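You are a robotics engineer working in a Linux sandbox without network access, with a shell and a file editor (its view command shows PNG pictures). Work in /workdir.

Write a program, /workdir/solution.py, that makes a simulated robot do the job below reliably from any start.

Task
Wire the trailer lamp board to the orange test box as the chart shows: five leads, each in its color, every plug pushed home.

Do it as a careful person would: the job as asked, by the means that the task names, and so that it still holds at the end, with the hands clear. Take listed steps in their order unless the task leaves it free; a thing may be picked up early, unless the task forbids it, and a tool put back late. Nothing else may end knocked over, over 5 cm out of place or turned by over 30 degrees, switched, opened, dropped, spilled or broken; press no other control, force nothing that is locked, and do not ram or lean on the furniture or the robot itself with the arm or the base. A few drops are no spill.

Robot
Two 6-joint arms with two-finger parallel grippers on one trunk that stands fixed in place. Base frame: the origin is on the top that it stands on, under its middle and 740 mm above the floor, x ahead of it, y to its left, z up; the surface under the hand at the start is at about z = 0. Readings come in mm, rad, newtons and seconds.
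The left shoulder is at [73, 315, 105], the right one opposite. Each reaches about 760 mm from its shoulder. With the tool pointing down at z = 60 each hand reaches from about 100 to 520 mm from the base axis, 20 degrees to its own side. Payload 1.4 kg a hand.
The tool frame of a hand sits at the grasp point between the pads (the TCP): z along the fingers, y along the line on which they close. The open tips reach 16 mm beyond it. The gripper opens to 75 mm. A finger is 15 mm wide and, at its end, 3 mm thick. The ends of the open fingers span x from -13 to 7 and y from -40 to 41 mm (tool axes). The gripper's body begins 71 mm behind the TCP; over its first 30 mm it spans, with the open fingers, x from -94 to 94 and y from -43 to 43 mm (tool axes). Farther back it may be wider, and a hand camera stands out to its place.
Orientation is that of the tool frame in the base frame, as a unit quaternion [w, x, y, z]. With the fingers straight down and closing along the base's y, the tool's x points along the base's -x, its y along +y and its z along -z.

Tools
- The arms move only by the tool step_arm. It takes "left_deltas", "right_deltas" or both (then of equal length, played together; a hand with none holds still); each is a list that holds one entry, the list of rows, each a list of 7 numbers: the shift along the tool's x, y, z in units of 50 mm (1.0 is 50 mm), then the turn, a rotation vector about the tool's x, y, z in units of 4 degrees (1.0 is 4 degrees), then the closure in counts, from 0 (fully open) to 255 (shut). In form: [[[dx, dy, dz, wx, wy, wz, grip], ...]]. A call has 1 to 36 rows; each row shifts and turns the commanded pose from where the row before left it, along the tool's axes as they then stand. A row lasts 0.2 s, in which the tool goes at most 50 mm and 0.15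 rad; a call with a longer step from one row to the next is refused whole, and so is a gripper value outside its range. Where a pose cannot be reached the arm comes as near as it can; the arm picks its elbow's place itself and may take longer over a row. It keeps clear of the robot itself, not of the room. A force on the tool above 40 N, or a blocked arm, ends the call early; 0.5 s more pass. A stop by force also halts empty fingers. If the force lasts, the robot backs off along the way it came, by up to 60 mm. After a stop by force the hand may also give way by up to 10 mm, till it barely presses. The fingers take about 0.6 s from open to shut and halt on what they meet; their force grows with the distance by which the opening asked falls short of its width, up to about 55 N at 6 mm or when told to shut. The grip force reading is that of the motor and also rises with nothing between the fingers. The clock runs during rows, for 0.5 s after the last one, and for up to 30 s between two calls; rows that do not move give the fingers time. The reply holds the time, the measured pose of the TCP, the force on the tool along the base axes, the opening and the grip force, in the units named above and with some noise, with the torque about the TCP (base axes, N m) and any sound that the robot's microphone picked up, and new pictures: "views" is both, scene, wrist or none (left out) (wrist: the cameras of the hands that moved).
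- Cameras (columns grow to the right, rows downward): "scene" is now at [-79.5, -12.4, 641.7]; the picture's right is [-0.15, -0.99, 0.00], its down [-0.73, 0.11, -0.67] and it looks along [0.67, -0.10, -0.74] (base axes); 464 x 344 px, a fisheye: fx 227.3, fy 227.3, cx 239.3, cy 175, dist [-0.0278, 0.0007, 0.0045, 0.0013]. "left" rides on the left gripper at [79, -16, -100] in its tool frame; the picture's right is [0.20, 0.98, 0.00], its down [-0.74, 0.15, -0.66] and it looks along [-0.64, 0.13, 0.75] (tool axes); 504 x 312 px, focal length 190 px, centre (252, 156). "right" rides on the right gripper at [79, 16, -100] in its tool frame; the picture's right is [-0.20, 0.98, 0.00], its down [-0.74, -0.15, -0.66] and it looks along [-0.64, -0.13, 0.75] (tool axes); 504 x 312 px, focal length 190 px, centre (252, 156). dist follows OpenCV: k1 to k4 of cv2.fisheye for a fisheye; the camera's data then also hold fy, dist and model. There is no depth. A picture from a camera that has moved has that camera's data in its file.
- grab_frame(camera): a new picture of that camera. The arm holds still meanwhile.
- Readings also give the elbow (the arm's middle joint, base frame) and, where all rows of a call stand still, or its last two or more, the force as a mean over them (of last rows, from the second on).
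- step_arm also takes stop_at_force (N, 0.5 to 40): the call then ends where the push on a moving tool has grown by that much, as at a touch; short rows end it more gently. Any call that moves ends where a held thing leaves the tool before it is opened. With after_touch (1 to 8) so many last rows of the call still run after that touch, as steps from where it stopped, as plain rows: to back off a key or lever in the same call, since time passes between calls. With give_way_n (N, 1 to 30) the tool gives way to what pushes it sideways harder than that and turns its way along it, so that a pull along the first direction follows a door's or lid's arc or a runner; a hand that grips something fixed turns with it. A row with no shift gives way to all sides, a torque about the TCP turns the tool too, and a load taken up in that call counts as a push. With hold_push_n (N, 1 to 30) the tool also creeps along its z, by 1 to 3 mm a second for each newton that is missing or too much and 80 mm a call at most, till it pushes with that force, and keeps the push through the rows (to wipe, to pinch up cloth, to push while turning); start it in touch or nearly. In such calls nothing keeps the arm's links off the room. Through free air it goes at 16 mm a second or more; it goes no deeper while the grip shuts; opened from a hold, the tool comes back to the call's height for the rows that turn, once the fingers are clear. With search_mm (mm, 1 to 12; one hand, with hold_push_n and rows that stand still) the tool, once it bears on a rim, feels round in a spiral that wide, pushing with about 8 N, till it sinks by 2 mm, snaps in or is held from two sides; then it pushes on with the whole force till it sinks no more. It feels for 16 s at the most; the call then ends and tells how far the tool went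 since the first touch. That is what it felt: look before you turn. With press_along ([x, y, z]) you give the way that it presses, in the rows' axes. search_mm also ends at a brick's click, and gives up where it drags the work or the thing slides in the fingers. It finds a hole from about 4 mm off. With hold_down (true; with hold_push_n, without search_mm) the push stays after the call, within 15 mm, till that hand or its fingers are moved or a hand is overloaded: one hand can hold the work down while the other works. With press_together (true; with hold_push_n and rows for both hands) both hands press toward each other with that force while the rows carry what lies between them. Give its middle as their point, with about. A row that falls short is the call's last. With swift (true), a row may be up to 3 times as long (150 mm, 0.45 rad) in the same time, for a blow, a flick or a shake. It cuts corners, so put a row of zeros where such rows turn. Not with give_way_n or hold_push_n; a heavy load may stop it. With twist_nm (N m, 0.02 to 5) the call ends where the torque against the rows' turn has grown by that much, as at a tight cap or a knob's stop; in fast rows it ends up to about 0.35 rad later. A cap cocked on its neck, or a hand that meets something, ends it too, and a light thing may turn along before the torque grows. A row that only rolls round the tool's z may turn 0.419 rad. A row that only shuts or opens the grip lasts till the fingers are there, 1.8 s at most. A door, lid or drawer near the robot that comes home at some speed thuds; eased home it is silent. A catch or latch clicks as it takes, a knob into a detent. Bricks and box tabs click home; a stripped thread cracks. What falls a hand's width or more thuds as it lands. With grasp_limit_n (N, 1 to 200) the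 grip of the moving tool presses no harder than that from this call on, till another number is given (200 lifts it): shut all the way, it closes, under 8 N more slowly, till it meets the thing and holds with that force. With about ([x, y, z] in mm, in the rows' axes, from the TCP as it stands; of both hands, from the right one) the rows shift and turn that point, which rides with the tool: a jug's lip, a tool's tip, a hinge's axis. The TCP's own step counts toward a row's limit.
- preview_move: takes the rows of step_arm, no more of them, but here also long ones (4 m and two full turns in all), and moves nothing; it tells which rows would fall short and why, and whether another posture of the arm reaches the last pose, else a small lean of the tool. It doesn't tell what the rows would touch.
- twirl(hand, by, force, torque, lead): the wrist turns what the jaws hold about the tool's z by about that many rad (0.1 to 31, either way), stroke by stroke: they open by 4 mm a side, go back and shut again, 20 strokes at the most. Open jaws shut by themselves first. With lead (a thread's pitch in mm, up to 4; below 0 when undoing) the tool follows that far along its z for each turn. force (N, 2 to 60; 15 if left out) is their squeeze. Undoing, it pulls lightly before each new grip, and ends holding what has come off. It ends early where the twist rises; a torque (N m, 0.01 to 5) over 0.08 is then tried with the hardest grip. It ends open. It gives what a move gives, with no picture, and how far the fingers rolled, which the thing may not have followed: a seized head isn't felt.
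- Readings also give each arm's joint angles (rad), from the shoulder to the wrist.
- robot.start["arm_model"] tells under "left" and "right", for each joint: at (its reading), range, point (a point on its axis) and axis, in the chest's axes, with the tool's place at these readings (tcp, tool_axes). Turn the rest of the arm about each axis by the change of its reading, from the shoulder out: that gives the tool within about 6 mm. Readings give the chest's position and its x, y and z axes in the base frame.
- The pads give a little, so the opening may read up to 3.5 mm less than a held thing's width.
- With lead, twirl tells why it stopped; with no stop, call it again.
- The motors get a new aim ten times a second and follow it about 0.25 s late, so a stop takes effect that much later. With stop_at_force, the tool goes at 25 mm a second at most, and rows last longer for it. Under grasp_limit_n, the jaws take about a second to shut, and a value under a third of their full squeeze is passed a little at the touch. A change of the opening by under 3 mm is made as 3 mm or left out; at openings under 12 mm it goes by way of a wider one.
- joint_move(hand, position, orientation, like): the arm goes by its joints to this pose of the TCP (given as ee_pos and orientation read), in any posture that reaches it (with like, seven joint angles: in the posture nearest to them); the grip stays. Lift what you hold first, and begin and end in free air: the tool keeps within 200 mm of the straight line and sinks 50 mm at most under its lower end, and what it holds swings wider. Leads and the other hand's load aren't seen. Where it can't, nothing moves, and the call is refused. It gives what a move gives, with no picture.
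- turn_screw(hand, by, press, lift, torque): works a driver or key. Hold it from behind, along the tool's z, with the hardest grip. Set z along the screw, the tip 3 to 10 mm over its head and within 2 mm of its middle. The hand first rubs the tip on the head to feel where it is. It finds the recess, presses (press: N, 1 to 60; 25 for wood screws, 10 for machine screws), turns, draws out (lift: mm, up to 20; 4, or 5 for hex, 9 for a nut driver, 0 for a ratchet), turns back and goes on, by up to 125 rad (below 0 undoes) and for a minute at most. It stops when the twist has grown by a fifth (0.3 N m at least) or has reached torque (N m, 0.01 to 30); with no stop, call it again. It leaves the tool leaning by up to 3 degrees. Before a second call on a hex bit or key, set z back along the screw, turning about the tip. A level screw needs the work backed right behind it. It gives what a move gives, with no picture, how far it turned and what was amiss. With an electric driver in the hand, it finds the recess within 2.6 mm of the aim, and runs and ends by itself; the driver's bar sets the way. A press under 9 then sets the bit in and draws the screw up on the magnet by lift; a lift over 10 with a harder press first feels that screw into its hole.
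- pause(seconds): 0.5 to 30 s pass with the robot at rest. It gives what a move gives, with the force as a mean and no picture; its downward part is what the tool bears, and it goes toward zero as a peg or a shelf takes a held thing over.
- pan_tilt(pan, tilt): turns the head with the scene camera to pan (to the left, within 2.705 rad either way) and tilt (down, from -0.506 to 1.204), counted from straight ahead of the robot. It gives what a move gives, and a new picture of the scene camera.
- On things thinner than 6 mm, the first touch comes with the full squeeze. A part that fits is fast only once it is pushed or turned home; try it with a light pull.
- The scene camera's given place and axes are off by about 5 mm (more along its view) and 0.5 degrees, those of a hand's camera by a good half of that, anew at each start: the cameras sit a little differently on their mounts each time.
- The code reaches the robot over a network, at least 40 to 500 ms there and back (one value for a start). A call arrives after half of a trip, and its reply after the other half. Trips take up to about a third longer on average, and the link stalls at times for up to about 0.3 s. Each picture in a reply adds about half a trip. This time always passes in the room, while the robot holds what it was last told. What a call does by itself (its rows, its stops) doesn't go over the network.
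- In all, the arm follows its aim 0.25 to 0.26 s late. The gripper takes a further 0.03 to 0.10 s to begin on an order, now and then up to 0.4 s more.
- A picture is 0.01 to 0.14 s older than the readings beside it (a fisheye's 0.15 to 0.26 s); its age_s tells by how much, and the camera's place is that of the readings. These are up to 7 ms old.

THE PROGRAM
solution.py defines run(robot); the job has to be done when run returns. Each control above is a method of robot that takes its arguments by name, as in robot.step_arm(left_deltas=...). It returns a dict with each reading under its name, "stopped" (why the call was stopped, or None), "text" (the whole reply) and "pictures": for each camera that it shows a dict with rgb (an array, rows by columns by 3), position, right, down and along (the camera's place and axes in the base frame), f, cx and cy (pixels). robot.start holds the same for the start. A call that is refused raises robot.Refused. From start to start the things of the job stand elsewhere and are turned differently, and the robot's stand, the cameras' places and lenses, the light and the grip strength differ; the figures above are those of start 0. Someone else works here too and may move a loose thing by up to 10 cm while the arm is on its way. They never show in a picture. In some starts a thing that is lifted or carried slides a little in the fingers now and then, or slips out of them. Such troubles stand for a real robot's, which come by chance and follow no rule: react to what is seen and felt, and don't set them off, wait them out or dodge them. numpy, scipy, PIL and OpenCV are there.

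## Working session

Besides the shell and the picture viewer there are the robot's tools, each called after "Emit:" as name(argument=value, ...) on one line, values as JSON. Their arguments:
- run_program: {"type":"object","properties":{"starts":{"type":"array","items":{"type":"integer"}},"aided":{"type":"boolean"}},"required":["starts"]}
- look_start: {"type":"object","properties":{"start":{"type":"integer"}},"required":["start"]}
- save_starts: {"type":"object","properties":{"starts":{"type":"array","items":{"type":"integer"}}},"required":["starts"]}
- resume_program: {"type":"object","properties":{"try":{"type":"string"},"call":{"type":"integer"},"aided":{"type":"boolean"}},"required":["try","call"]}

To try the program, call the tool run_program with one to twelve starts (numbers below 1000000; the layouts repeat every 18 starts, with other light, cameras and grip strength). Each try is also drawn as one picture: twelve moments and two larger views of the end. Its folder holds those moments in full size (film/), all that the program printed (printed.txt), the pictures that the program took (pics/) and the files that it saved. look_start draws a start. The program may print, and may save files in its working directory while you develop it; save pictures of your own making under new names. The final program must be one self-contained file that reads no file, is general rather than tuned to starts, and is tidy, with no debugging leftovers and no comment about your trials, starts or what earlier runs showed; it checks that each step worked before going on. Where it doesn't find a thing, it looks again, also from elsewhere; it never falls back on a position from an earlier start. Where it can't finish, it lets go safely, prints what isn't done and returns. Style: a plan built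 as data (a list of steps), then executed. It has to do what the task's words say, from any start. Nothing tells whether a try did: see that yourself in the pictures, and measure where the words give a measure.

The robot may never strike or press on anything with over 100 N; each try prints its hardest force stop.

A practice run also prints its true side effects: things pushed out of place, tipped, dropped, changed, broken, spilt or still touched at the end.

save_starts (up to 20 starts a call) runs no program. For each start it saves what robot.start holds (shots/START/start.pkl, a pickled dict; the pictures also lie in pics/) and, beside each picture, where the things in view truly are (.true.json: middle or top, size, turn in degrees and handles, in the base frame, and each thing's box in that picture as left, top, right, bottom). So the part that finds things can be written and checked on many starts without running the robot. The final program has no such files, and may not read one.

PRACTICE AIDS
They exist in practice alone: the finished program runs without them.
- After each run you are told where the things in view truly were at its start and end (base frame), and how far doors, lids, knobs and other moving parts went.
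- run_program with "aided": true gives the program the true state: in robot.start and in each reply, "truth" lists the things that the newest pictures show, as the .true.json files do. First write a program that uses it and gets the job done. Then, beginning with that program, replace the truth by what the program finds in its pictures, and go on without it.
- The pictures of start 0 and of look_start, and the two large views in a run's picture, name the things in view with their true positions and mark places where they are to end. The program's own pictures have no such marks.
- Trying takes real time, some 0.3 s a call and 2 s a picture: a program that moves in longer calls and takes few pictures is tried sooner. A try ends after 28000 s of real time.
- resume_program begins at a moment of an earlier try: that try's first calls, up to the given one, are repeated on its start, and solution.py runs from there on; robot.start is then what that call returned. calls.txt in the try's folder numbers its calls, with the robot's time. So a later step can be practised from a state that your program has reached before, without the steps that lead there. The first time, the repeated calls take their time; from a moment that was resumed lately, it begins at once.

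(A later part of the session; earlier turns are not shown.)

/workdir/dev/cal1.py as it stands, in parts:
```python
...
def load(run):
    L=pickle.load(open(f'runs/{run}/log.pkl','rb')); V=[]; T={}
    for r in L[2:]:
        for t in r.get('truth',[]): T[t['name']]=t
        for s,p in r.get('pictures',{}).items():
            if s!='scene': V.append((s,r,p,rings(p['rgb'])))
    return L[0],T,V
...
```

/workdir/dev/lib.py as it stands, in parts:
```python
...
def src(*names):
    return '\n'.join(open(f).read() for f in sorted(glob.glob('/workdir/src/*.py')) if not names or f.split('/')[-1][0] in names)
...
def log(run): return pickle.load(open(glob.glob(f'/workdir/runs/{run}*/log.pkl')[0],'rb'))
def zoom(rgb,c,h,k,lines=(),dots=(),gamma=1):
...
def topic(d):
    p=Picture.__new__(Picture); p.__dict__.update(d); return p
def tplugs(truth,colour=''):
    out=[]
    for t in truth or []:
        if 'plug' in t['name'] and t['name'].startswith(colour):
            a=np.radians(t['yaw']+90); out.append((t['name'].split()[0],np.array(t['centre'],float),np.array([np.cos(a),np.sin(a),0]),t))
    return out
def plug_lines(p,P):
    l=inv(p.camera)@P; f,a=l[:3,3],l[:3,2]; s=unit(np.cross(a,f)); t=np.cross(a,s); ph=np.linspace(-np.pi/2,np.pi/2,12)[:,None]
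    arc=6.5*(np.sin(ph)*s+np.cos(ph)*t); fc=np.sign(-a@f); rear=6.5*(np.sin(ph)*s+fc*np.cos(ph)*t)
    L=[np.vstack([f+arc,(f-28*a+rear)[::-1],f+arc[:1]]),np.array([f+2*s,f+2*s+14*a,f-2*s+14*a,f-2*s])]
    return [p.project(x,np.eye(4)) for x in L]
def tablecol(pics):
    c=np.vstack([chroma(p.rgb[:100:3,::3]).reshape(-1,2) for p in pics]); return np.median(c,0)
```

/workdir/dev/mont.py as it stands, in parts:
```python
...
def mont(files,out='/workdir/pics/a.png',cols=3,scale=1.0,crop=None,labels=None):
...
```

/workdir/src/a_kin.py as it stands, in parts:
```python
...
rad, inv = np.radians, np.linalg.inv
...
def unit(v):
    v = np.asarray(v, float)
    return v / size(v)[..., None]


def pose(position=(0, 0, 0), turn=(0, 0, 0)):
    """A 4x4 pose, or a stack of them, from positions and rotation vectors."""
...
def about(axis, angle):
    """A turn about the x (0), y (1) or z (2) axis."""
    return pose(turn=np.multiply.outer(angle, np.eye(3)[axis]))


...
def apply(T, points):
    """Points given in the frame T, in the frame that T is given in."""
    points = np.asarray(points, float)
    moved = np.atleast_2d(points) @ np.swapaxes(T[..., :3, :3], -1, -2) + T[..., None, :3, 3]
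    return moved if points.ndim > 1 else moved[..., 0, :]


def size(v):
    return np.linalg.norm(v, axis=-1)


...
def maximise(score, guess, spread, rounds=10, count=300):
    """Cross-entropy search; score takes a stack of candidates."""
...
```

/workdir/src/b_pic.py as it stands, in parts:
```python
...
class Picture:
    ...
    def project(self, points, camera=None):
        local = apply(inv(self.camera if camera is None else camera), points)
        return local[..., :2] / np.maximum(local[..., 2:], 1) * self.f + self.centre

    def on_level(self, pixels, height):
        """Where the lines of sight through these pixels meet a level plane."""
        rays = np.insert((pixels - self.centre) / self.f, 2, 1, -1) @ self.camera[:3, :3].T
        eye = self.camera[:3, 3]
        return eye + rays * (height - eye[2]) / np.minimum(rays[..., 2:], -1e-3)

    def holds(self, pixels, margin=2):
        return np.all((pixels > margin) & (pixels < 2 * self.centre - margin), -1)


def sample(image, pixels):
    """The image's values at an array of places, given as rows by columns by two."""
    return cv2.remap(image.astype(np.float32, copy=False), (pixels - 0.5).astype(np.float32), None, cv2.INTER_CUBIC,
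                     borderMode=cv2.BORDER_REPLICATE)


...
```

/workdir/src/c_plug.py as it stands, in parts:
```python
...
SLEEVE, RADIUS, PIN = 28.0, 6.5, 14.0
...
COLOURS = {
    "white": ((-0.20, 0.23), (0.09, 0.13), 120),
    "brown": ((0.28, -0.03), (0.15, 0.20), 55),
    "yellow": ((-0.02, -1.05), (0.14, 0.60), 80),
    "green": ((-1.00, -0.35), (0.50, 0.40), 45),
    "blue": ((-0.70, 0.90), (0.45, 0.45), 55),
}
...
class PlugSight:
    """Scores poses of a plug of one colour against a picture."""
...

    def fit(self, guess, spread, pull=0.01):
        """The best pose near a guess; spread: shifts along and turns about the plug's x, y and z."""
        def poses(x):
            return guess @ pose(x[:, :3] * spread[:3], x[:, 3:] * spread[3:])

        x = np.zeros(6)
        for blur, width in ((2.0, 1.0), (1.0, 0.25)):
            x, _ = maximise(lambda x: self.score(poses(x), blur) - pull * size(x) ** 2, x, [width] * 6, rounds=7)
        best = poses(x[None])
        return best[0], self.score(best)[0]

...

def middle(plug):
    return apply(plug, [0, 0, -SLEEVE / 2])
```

View /workdir/start0/pics/000_scene.png

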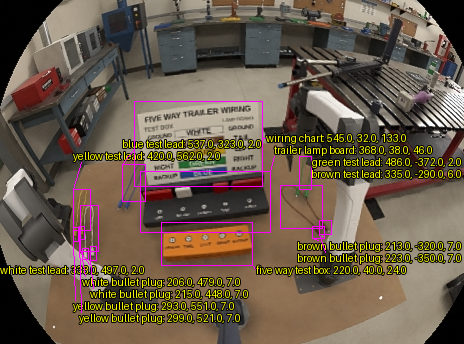

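```bash
cd /workdir && ls runs | tail -8 && cat truth.py && cat dev/mont.py && ls shots/0 shots/0/pics && python - <<'E'
import json
d=json.load(open('/workdir/shots/0/pics/000_scene.true.json'))
for t in (d if isinstance(d,list) else d['things'] if 'things' in d else d):
    print(t)
E
```

```text
014_start5
015_start4
015_start5
015_start7
016_start0
016_start13
016_start4
016_start7
import json,pickle
def things(i):
    d={}
    for c in ['scene','left','right']:
        for t in json.load(open(f'shots/{i}/pics/000_{c}.true.json'))['things']:
            d[(t['name'],tuple(t['centre']))]=t
    return list(d.values())
if __name__=='__main__':
  for i in range(18):
    s=pickle.load(open(f'shots/{i}/start.pkl','rb'))
    T=things(i)
    print(i,'L',s['left_ee_pos'],'R',s['right_ee_pos'],s['chest position'], s['arm_model']['left']['point'][0])
    print('   ',' | '.join(f"{t['name'].split()[-1]} {[int(v) for v in t['centre'][:2]]} {t['yaw']:.0f}" for t in T if 'plug' not in t['name'] and 'lead' not in t['name']))
    print('   ',' '.join(f"{t['name'][:2]}{tuple(int(v) for v in t['centre'])}{t['yaw']:.0f}".replace(' ','') for t in sorted(T,key=lambda t:t['name']) if 'plug' in t['name']))
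import sys
from PIL import Image,ImageDraw
def mont(files,out='/workdir/pics/a.png',cols=3,scale=1.0,crop=None,labels=None):
    ims=[]
    for i,f in enumerate(files):
        im=Image.open(f).convert('RGB') if isinstance(f,str) else Image.fromarray(f)
        if crop: im=im.crop(crop)
        im=im.resize((int(im.width*scale),int(im.height*scale)),Image.LANCZOS)
        t=labels[i] if labels else (f.split('/')[-1][:-4] if isinstance(f,str) else '')
        ImageDraw.Draw(im).text((2,2),t,fill=(0,255,255))
        ims.append(im)
    w=max(i.width for i in ims);h=max(i.height for i in ims); cols=min(cols,len(ims))
    W=Image.new('RGB',(w*cols,h*((len(ims)+cols-1)//cols)))
    for i,im in enumerate(ims): W.paste(im,((i%cols)*w,(i//cols)*h))
    W.save(out)
if __name__=='__main__':
    mont(sys.argv[3:],cols=int(sys.argv[1]),scale=float(sys.argv[2]))
shots/0:
pics
start.pkl

shots/0/pics:
000_left.json
000_left.png
000_left.true.json
000_right.json
000_right.png
000_right.true.json
000_scene.json
000_scene.png
000_scene.true.json
{'name': 'white test lead', 'centre': [333.0, 497.0, 2.0], 'corners': [[229.0, 486.0, 6.0], [238.0, 455.0, 6.0], [425.0, 510.0, 2.0], [418.0, 530.0, 2.0]], 'top_z': 6.0, 'box': [80, 205, 98, 251]}
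{'name': 'white bullet plug', 'centre': [206.0, 479.0, 7.0], 'size': [13.0, 13.0, 52.0], 'yaw': 106.0, 'tilt': 90, 'foot_top_z': [0.0, 13.0], 'box': [82, 248, 88, 259]}
{'name': 'white bullet plug', 'centre': [215.0, 448.0, 7.0], 'size': [13.0, 13.0, 52.0], 'yaw': 106.0, 'tilt': 90, 'foot_top_z': [0.0, 13.0], 'box': [90, 246, 96, 260]}
{'name': 'brown test lead', 'centre': [335.0, -290.0, 6.0], 'corners': [[236.0, -312.0, 6.0], [246.0, -343.0, 6.0], [419.0, -273.0, 10.0], [406.0, -244.0, 3.0]], 'top_z': 15.0, 'box': [280, 185, 322, 228]}
{'name': 'brown bullet plug', 'centre': [213.0, -320.0, 7.0], 'size': [13.0, 13.0, 52.0], 'yaw': 109.0, 'tilt': 90, 'foot_top_z': [0.0, 13.0], 'box': [312, 226, 324, 238]}
{'name': 'brown bullet plug', 'centre': [223.0, -350.0, 7.0], 'size': [13.0, 13.0, 52.0], 'yaw': 109.0, 'tilt': 90, 'foot_top_z': [0.0, 13.0], 'box': [319, 220, 331, 234]}
{'name': 'yellow test lead', 'centre': [420.0, 562.0, 2.0], 'corners': [[317.0, 556.0, 6.0], [322.0, 529.0, 6.0], [516.0, 565.0, 2.0], [513.0, 585.0, 2.0]], 'top_z': 6.0, 'box': [73, 189, 90, 230]}
{'name': 'yellow bullet plug', 'centre': [293.0, 551.0, 7.0], 'size': [13.0, 13.0, 52.0], 'yaw': 101.0, 'tilt': 90, 'foot_top_z': [0.0, 13.0], 'box': [73, 227, 78, 241]}
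{'name': 'yellow bullet plug', 'centre': [299.0, 521.0, 7.0], 'size': [13.0, 13.0, 52.0], 'yaw': 109.0, 'tilt': 90, 'foot_top_z': [0.0, 13.0], 'box': [79, 226, 84, 239]}
{'name': 'green test lead', 'centre': [486.0, -372.0, 2.0], 'corners': [[388.0, -337.0, 6.0], [562.0, -426.0, 2.0], [571.0, -407.0, 2.0], [403.0, -309.0, 6.0]], 'top_z': 6.0, 'box': [299, 156, 311, 189]}
{'name': 'green bullet plug', 'centre': [382.0, -298.0, 7.0], 'size': [13.0, 13.0, 52.0], 'yaw': 62.0, 'tilt': 90, 'foot_top_z': [0.0, 13.0]}
{'name': 'green bullet plug', 'centre': [367.0, -326.0, 6.0], 'size': [13.0, 13.0, 52.0], 'yaw': 62.0, 'tilt': 90, 'foot_top_z': [0.0, 13.0]}
{'name': 'blue test lead', 'centre': [537.0, 323.0, 2.0], 'corners': [[433.0, 328.0, 6.0], [625.0, 293.0, 2.0], [628.0, 315.0, 2.0], [439.0, 360.0, 6.0]], 'top_z': 6.0, 'box': [122, 164, 145, 201]}
{'name': 'trailer lamp board', 'centre': [368.0, 38.0, 46.0], 'size': [420.0, 115.0, 92.0], 'yaw': -89.0, 'tilt': 0, 'foot_top_z': [0.0, 92.0], 'box': [140, 171, 270, 232]}
{'name': 'wiring chart', 'centre': [545.0, 32.0, 133.0], 'size': [420.0, 193.0, 265.0], 'yaw': -90.0, 'tilt': 0, 'foot_top_z': [0.0, 265.0], 'box': [134, 101, 262, 186]}
{'name': 'five way test box', 'centre': [220.0, 40.0, 24.0], 'size': [260.0, 80.0, 48.0], 'yaw': -90.0, 'tilt': 0, 'foot_top_z': [0.0, 48.0], 'box': [161, 222, 252, 265]}
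```

```bash
cd /workdir && cat dev/e4.py dev/e5.py dev/e6.py | cut -c1-220; ls runs | tr '\n' ' '
```

```text
def run(robot):
    rng=np.random.default_rng(0)
    try:
        L=Arm(robot,'left'); R=Arm(robot,'right')
        T={t['name']:t for t in robot.start['truth']}
        r=robot.pan_tilt(pan=0.0,tilt=1.0)
        for A,sg in ((L,1),(R,-1)):
            A.go([250,sg*420,160],toolR(d(sg*20),d(10)),joint=True)
        r=robot.grab_frame(camera='scene'); LOG.append(r)
        T.update({t['name']:t for t in r['truth']})
        c=np.array(T['five way test box']['centre'])
        for A,sg in ((L,1),(R,-1)):
            A.grip=210
            n=0
            while n<16:
                p=np.array([c[0]+rng.uniform(30,150),c[1]+rng.uniform(-120,120),rng.uniform(120,170)])
                az=np.arctan2(*(p-A.kin.base)[1::-1])
                Rt=toolR(az*rng.uniform(0,1)+rng.uniform(-.4,.4),d(rng.uniform(-5,25)))
                q,e=A.solve(p,Rt)
                if e>0.5: continue
                n+=1
                A.go(p,Rt,joint=True,views='wrist',tail=1)
            A.go([250,sg*420,160],toolR(d(sg*20),d(10)),joint=True)
    finally: dump()
def run(robot):
    try:
        L=Arm(robot,'left',d([0.25,1.18,0.51,-0.82,-0.22,-4.66])); R=Arm(robot,'right',d([0.36,0.64,1.59,-1.61,1.37,6.84]))
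        A=R
        for p in ([300,-300,100],[400,-200,100],[250,-400,100],[450,-300,80]):
            A.go(p,toolR(0,0),joint=True); A.dither(tag='dither')
            A.go(np.array(p)+[10,10,10]); A.dither((2,1.6,1.2,0.9,0.6,0.3),tag='dither2')
        c=np.array([223,-350,0]); u=np.array([np.cos(d(19)),np.sin(d(19)),0])
        A.grip=150
        A.go(c+u*8+[0,0,50],toolR(d(19),0),joint=True); A.dither(views='wrist')
        A.go(c+u*8+[0,0,0],step=5,stop_at_force=8,views='wrist',tag='touch')
        plugs(A.shut(255,grasp_limit_n=15,tail=3,views='wrist'),'brown',A.p)
        plugs(A.go(A.cp+[0,0,50],views='wrist'),'brown',A.p)
        plugs(A.go([440,-400,90],toolR(d(-15),d(55)),joint=True,views='wrist'),'brown',A.p)
        plugs(A.go([440,-400,20],step=5,stop_at_force=8,views='wrist',tag='touch'),'brown',A.p)
        v=np.array([np.cos(d(-15)),np.sin(d(-15)),0])
        for i in range(5):
            plugs(A.go(A.cp-v*10+[0,0,-2],step=3,views='wrist',tag='drag'),'brown',A.p)
    finally: dump()
def frame(z,x):
    z=np.array(z,float); z/=np.linalg.norm(z); x=np.array(x,float); x-=z*(x@z); x/=np.linalg.norm(x)
    return np.array([x,np.cross(z,x),z]).T
def run(robot):
    try:
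        L=Arm(robot,'left',d([0.25,1.18,0.51,-0.82,-0.22,-4.66])); R=Arm(robot,'right',d([0.36,0.64,1.59,-1.61,1.37,6.84]))
        A=R
        c=np.array([223,-350,0]); u=np.array([np.cos(d(19)),np.sin(d(19)),0])
        A.grip=150
        A.go(c+u*5+[0,0,50],toolR(d(19),0),joint=True); A.dither()
        A.go(c+u*5+[0,0,0],step=5,stop_at_force=8,tag='touch')
        A.shut(255,grasp_limit_n=20,tail=3)
        A.shut(240,grasp_limit_n=3,tail=5,tag='240/3')
        A.shut(255,grasp_limit_n=200,tail=5,tag='255/200')
        A.shut(214,tail=5,tag='214')
        A.shut(255,tail=5,tag='255')
        A.shut(212,tail=5,tag='212')
        A.shut(255,tail=5,grasp_limit_n=3,tag='255/3')
        A.shut(170,tail=1)
        A.shut(255,tail=0,grasp_limit_n=2,tag='255/2')
        A.shut(255,tail=5,tag='255/2')
        A.shut(170,tail=1)
        plugs(A.shut(255,grasp_limit_n=4,tail=6,views='wrist'),'brown',A.p)
        plugs(A.go(A.cp+[0,0,80]),'brown',A.p)
        M=np.array([280,-30,200.]); H=frame([.4,.707,-.58],[-1,0,0]); H=frame(H[:,2],np.cross([.4,-.707,-.58],H[:,2])*-1)
        say(H)
        A.go(M,H,joint=True); plugs(A.dither(views='wrist'),'brown',A.p)
        L.grip=255
        P=frame([.4,-.707,-.58],np.cos(d(30))*H[:,2]-np.sin(d(30))*H[:,0])
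        piv=np.array([0,0,8.])
        def at(a,rad=25,gap=0):
            return M+H@(piv+rad*np.array([np.sin(d(a)),0,np.cos(d(a))])+(2+gap)*np.array([np.cos(d(a)),0,-np.sin(d(a))]))-P@[6,0,2]
        L.go([280,300,200],toolR(0,d(20)),joint=True)
        L.go(at(90,25,14)-P[:,2]*60,P,joint=True); L.dither(views='wrist')
        L.go(at(90,25,14),P); plugs(L.dither(views='wrist'),'brown',A.p); A.look()
        for a in (80,60,40,20,5):
            plugs(L.go(at(a),P,step=4,views='wrist'),'brown',A.p); A.look()
        plugs(L.go(at(25)-P[:,2]*50,P,views='wrist'),'brown',A.p)
        plugs(A.shut(255,grasp_limit_n=200,tail=5,views='wrist'),'brown',A.p)
    finally: dump()
002_start5 003_start0 004_start0 005_start4 006_start0 006_start2 006_start4 007_start0 008_start0 009_start0 010_start0 011_start0 011_start3 012_start0 013_start0 013_start5 014_start0 014_start4 014_start5 015_start4 015_start5 015_start7 016_start0 016_start13 016_start4 016_start7 
```

```bash
cd /workdir && cat > /tmp/v1.py <<'E'
exec(open('/workdir/dev/lib.py').read()); exec(src())
ims=[];lab=[]
for run in ('016_start0','016_start13','016_start4','016_start7'):
    L=log(run); n=0
    for k,(side,d,truth,T,op) in enumerate(L['pics']):
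        p=topic(d)
        for col in ('white','brown'):
            tp=tplugs(truth,col)
            if len(tp)==2 and k in (0,3,5,8):
                c=(tp[0][1]+tp[1][1])/2; u=p.project(c)
                if p.holds(u,20): ims.append(zoom(p.rgb,u,50,3)); lab.append(f'{run} {k} {size(c-p.camera[:3,3]):.0f}')
mont(ims[:15],cols=5,labels=lab)
E
python /tmp/v1.py
```

```text
(no output)
```

View /workdir/pics/a.png

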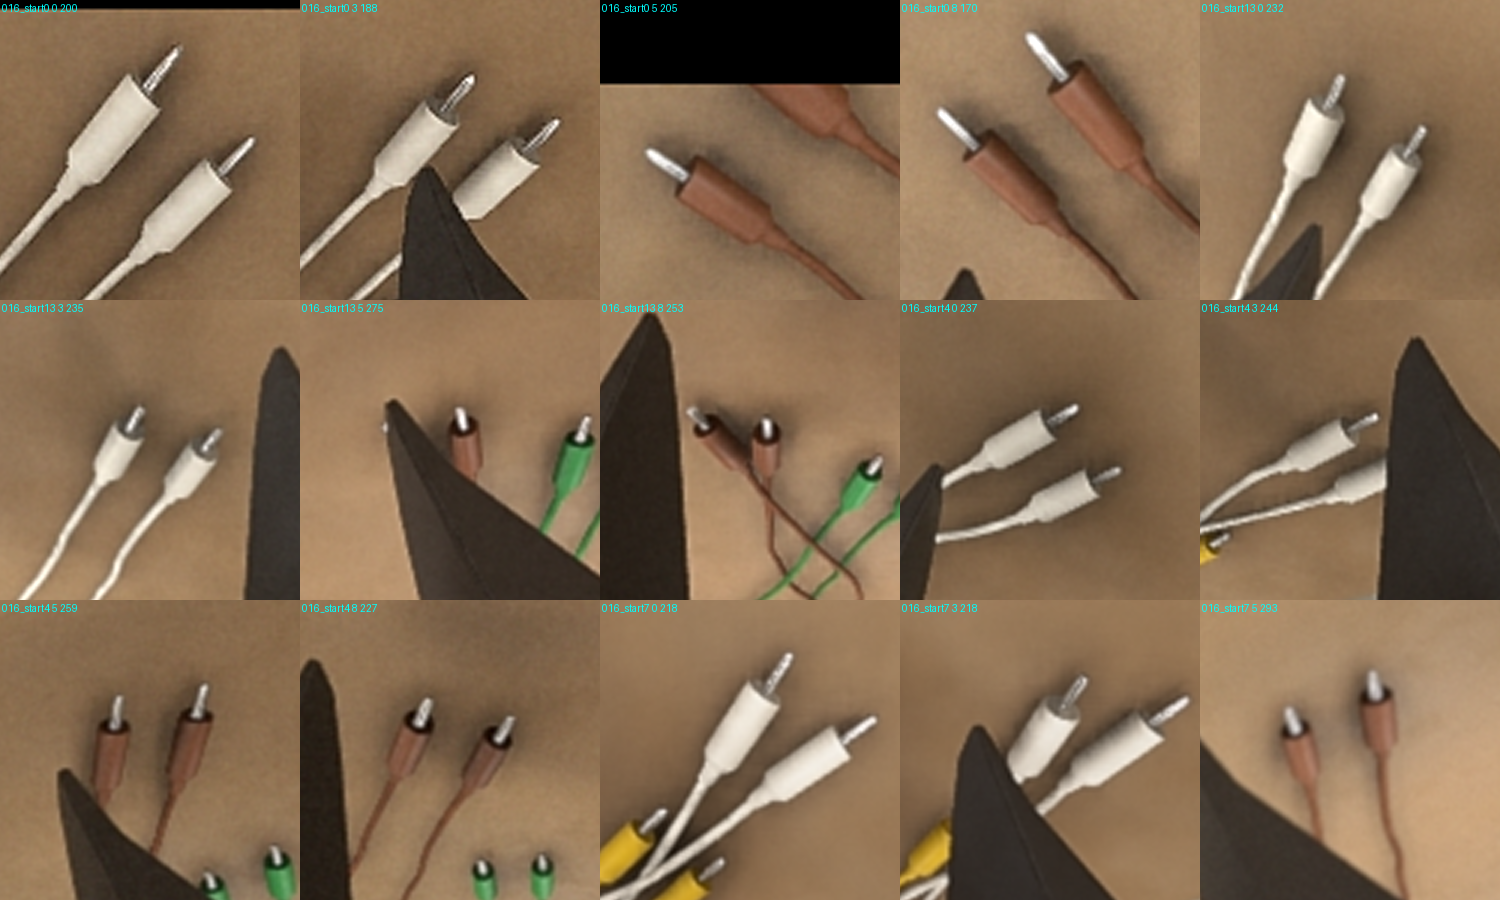

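```bash
cd /workdir && python - <<'E'
s=open('src/c_plug.py').read()
s=s.replace('''    "white": ((-0.20, 0.23), (0.09, 0.13), 120),
    "brown": ((0.28, -0.03), (0.15, 0.20), 55),
    "yellow": ((-0.02, -1.05), (0.14, 0.60), 80),
    "green": ((-1.00, -0.35), (0.50, 0.40), 45),
    "blue": ((-0.70, 0.90), (0.45, 0.45), 55),''','''    "white": ((-0.19, 0.23), (0.09, 0.13), 120),
    "brown": ((0.26, -0.02), (0.15, 0.20), 55),
    "yellow": ((-0.02, -1.00), (0.14, 0.60), 80),
    "green": ((-0.90, -0.30), (0.50, 0.40), 45),
    "blue": ((-0.65, 0.88), (0.45, 0.45), 55),''')
a=s.index('    def fit(self'); b=s.index('def middle(plug)')
s=s[:a]+'''    def patch(self, plugs, along, across):
        """The likeness on a grid that lies along each plug and faces the camera."""
        local = inv(self.picture.camera) @ plugs
        front, axis = local[:, None, :3, 3], local[:, None, :3, 2]
        grid = np.array(list(product(along, across)))
        pixels = self.picture.project(front + grid[:, :1] * axis + grid[:, 1:] * unit(np.cross(axis, front)), np.eye(4))
        return (sample(self.like, pixels) * self.picture.holds(pixels)).reshape(-1, len(along), len(across))

    def credit(self, plugs):
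        """How much each looks like a whole plug: solid, wider than its tail, with a cord behind it and none in front."""
        solid = self.patch(plugs, np.linspace(-24, -7, 6), (-3.5, 0, 3.5)).mean((1, 2))
        beside = self.patch(plugs, np.linspace(-36, 6, 8), (-11, 11)).mean((1, 2))
        cord = self.patch(plugs, (-34, -39, -44, -49), np.linspace(-6, 6, 7)).max(2).mean(1)
        ahead = self.patch(plugs, (19, 22, 25, 28), np.linspace(-5, 5, 7)).max(2).mean(1)
        return np.clip(solid, 0, 1) ** 2 * (1 - beside) * (0.6 + 0.4 * cord) * (1 - 0.5 * ahead)

    def lying(self, height=RADIUS):
        """All plugs that lie level at a height, each with its score, the best first."""
        picture = self.picture
        thick = cv2.distanceTransform((self.like > 0.4).astype(np.uint8), cv2.DIST_L2, 5)
        rows, columns = np.nonzero((thick == cv2.dilate(thick, np.ones((5, 5)))) & (thick > 1.9))
        points = picture.on_level(np.c_[columns, rows] + 0.5, height)
        radii = thick[rows, columns] * apply(inv(picture.camera), points)[:, 2] / picture.f
        heading, slide, shift = np.reshape(np.meshgrid(rad(np.arange(0, 360, 8)), np.arange(4, 25, 3), (-2, 0, 2)), (3, -1))
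        ways = about(2, heading) @ about(1, np.pi / 2) @ pose(np.c_[0 * slide, shift, slide])
        found, tried, kept = [], [], []
        for point in points[(radii > 3.3) & (radii < 13) & (size(points - picture.camera[:3, 3]) < 380)]:
            if any(size(point - other) < 9 for other in tried):
                continue
            tried.append(point)
            starts = pose(point) @ ways
            scores = self.score(starts, 2.0) * self.credit(starts)
            if scores.max() > 0.2:
                plug, score = fit_plug([self], starts[scores.argmax()], (0, 2, 3, 0.12, 0, 0), pull=0.002)
                found.append((score * self.credit(plug[None])[0], plug))
        for score, plug in sorted(found, key=lambda item: -item[0]):
            if score > 0.3 and all(size(middle(plug) - middle(other)) > 11 for _, other in kept):
                kept.append((score, plug))
        return kept


def fit_plug(sights, guess, spread, pull=0.01):
    """The plug's pose that suits some pictures best; spread: shifts along and turns about the guess's x, y and z."""
    def poses(x):
        return guess @ pose(x[:, :3] * spread[:3], x[:, 3:] * spread[3:])

    def score(x, blur):
        return np.mean([sight.score(poses(x), blur) for sight in sights], 0)

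    x = np.zeros(6)
    for blur, width in ((2.0, 1.0), (1.0, 0.25)):
        x, _ = maximise(lambda x: score(x, blur) - pull * size(x) ** 2, x, [width] * 6, rounds=7)
    return poses(x[None])[0], score(x[None], 1.0)[0]


'''+s[b:]
open('src/c_plug.py','w').write(s)
E
cat > /tmp/v2.py <<'E'
exec(open('/workdir/dev/lib.py').read()); exec(src())
import time
good={c:[] for c in COLOURS}; bad={c:[] for c in COLOURS}; ims=[];lab=[]; t=time.time(); n=0
for run in ('016_start0','016_start13','016_start4','016_start7'):
    L=log(run)
    for side in ('left','right'):
        P=[(topic(d),tr) for s,d,tr,T,op in L['pics'] if s==side]; tab=tablecol([p for p,_ in P])
        allt=[x for _,tr in P for x in tplugs(tr)]
        for p,tr in P:
            for col in COLOURS:
                n+=1
                for sc,pl in PlugSight(p,col,tab).lying():
                    c=apply(pl,[0,0,-12]); m=[x for x in allt if x[0]==col and size(x[1]-c)<9]
                    if m and pl[0,2]<0: good[col].append(sc)
                    else: bad[col].append(sc); ims.append((sc,zoom(p.rgb,p.project(c),40,2.5,plug_lines(p,pl)),f'{col} {sc:.2f} {c[:2].round()}'))
for c in COLOURS: print(c,len(good[c]),np.percentile(good[c],[0,10,25,50,100]),'bad',np.sort(bad[c])[::-1][:8])
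print((time.time()-t)/n)
ims.sort(key=lambda x:-x[0]); mont([i[1] for i in ims[:14]],cols=7,labels=[i[2] for i in ims])
E
python /tmp/v2.py
```

```text
white 25 [0.31 1.09 1.4  1.5  1.65] bad [1.65 1.58 1.48 1.24 1.14 1.   0.83 0.8 ]
brown 14 [0.35 0.37 0.44 0.49 0.63] bad [0.62 0.53 0.44 0.43 0.35 0.35 0.31]
yellow 22 [0.34 0.44 0.62 0.79 1.18] bad [1.19 1.18 1.12 1.05 0.97 0.93 0.56 0.51]
green 26 [0.33 0.48 0.59 0.65 0.79] bad [0.77 0.72 0.69 0.68 0.61 0.53 0.38]
blue 19 [0.44 0.52 0.59 0.65 0.88] bad [0.89 0.88 0.88 0.88 0.86 0.84 0.77 0.72]
0.2892584908008575
```

View /workdir/pics/a.png

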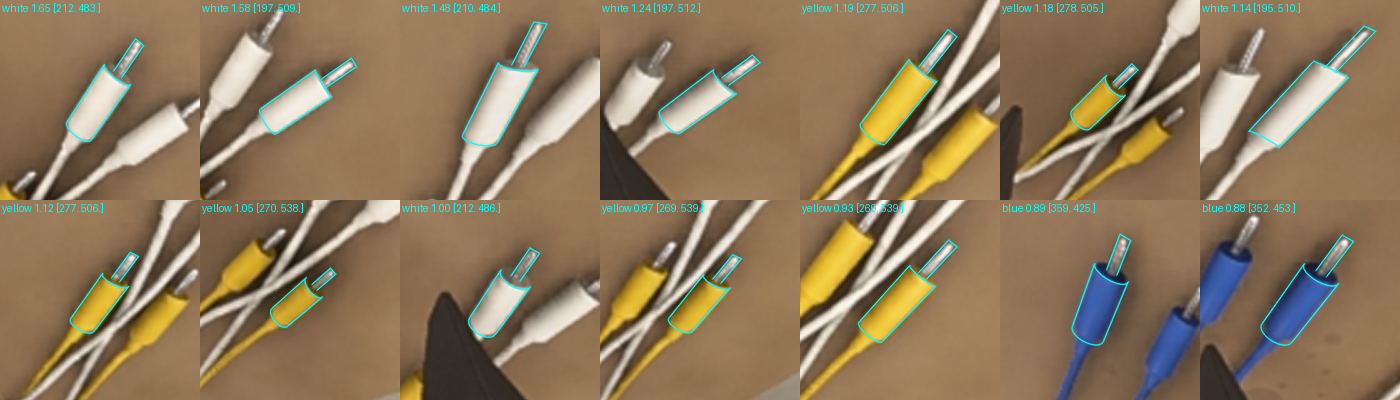

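```bash
cd /workdir && sed -i 's/size(x\[1\]-c)<9/size(x[1]-c)<20/' /tmp/v2.py && python /tmp/v2.py
```

```text
white 36 [0.31 0.38 1.11 1.45 1.65] bad [0.83 0.5  0.37 0.35 0.32]
brown 21 [0.31 0.35 0.38 0.46 0.63] bad []
yellow 30 [0.34 0.5  0.62 0.84 1.19] bad [0.49 0.46 0.45]
green 32 [0.33 0.5  0.6  0.66 0.79] bad [0.38]
blue 29 [0.44 0.53 0.6  0.7  0.89] bad []
0.27799583673477174
```

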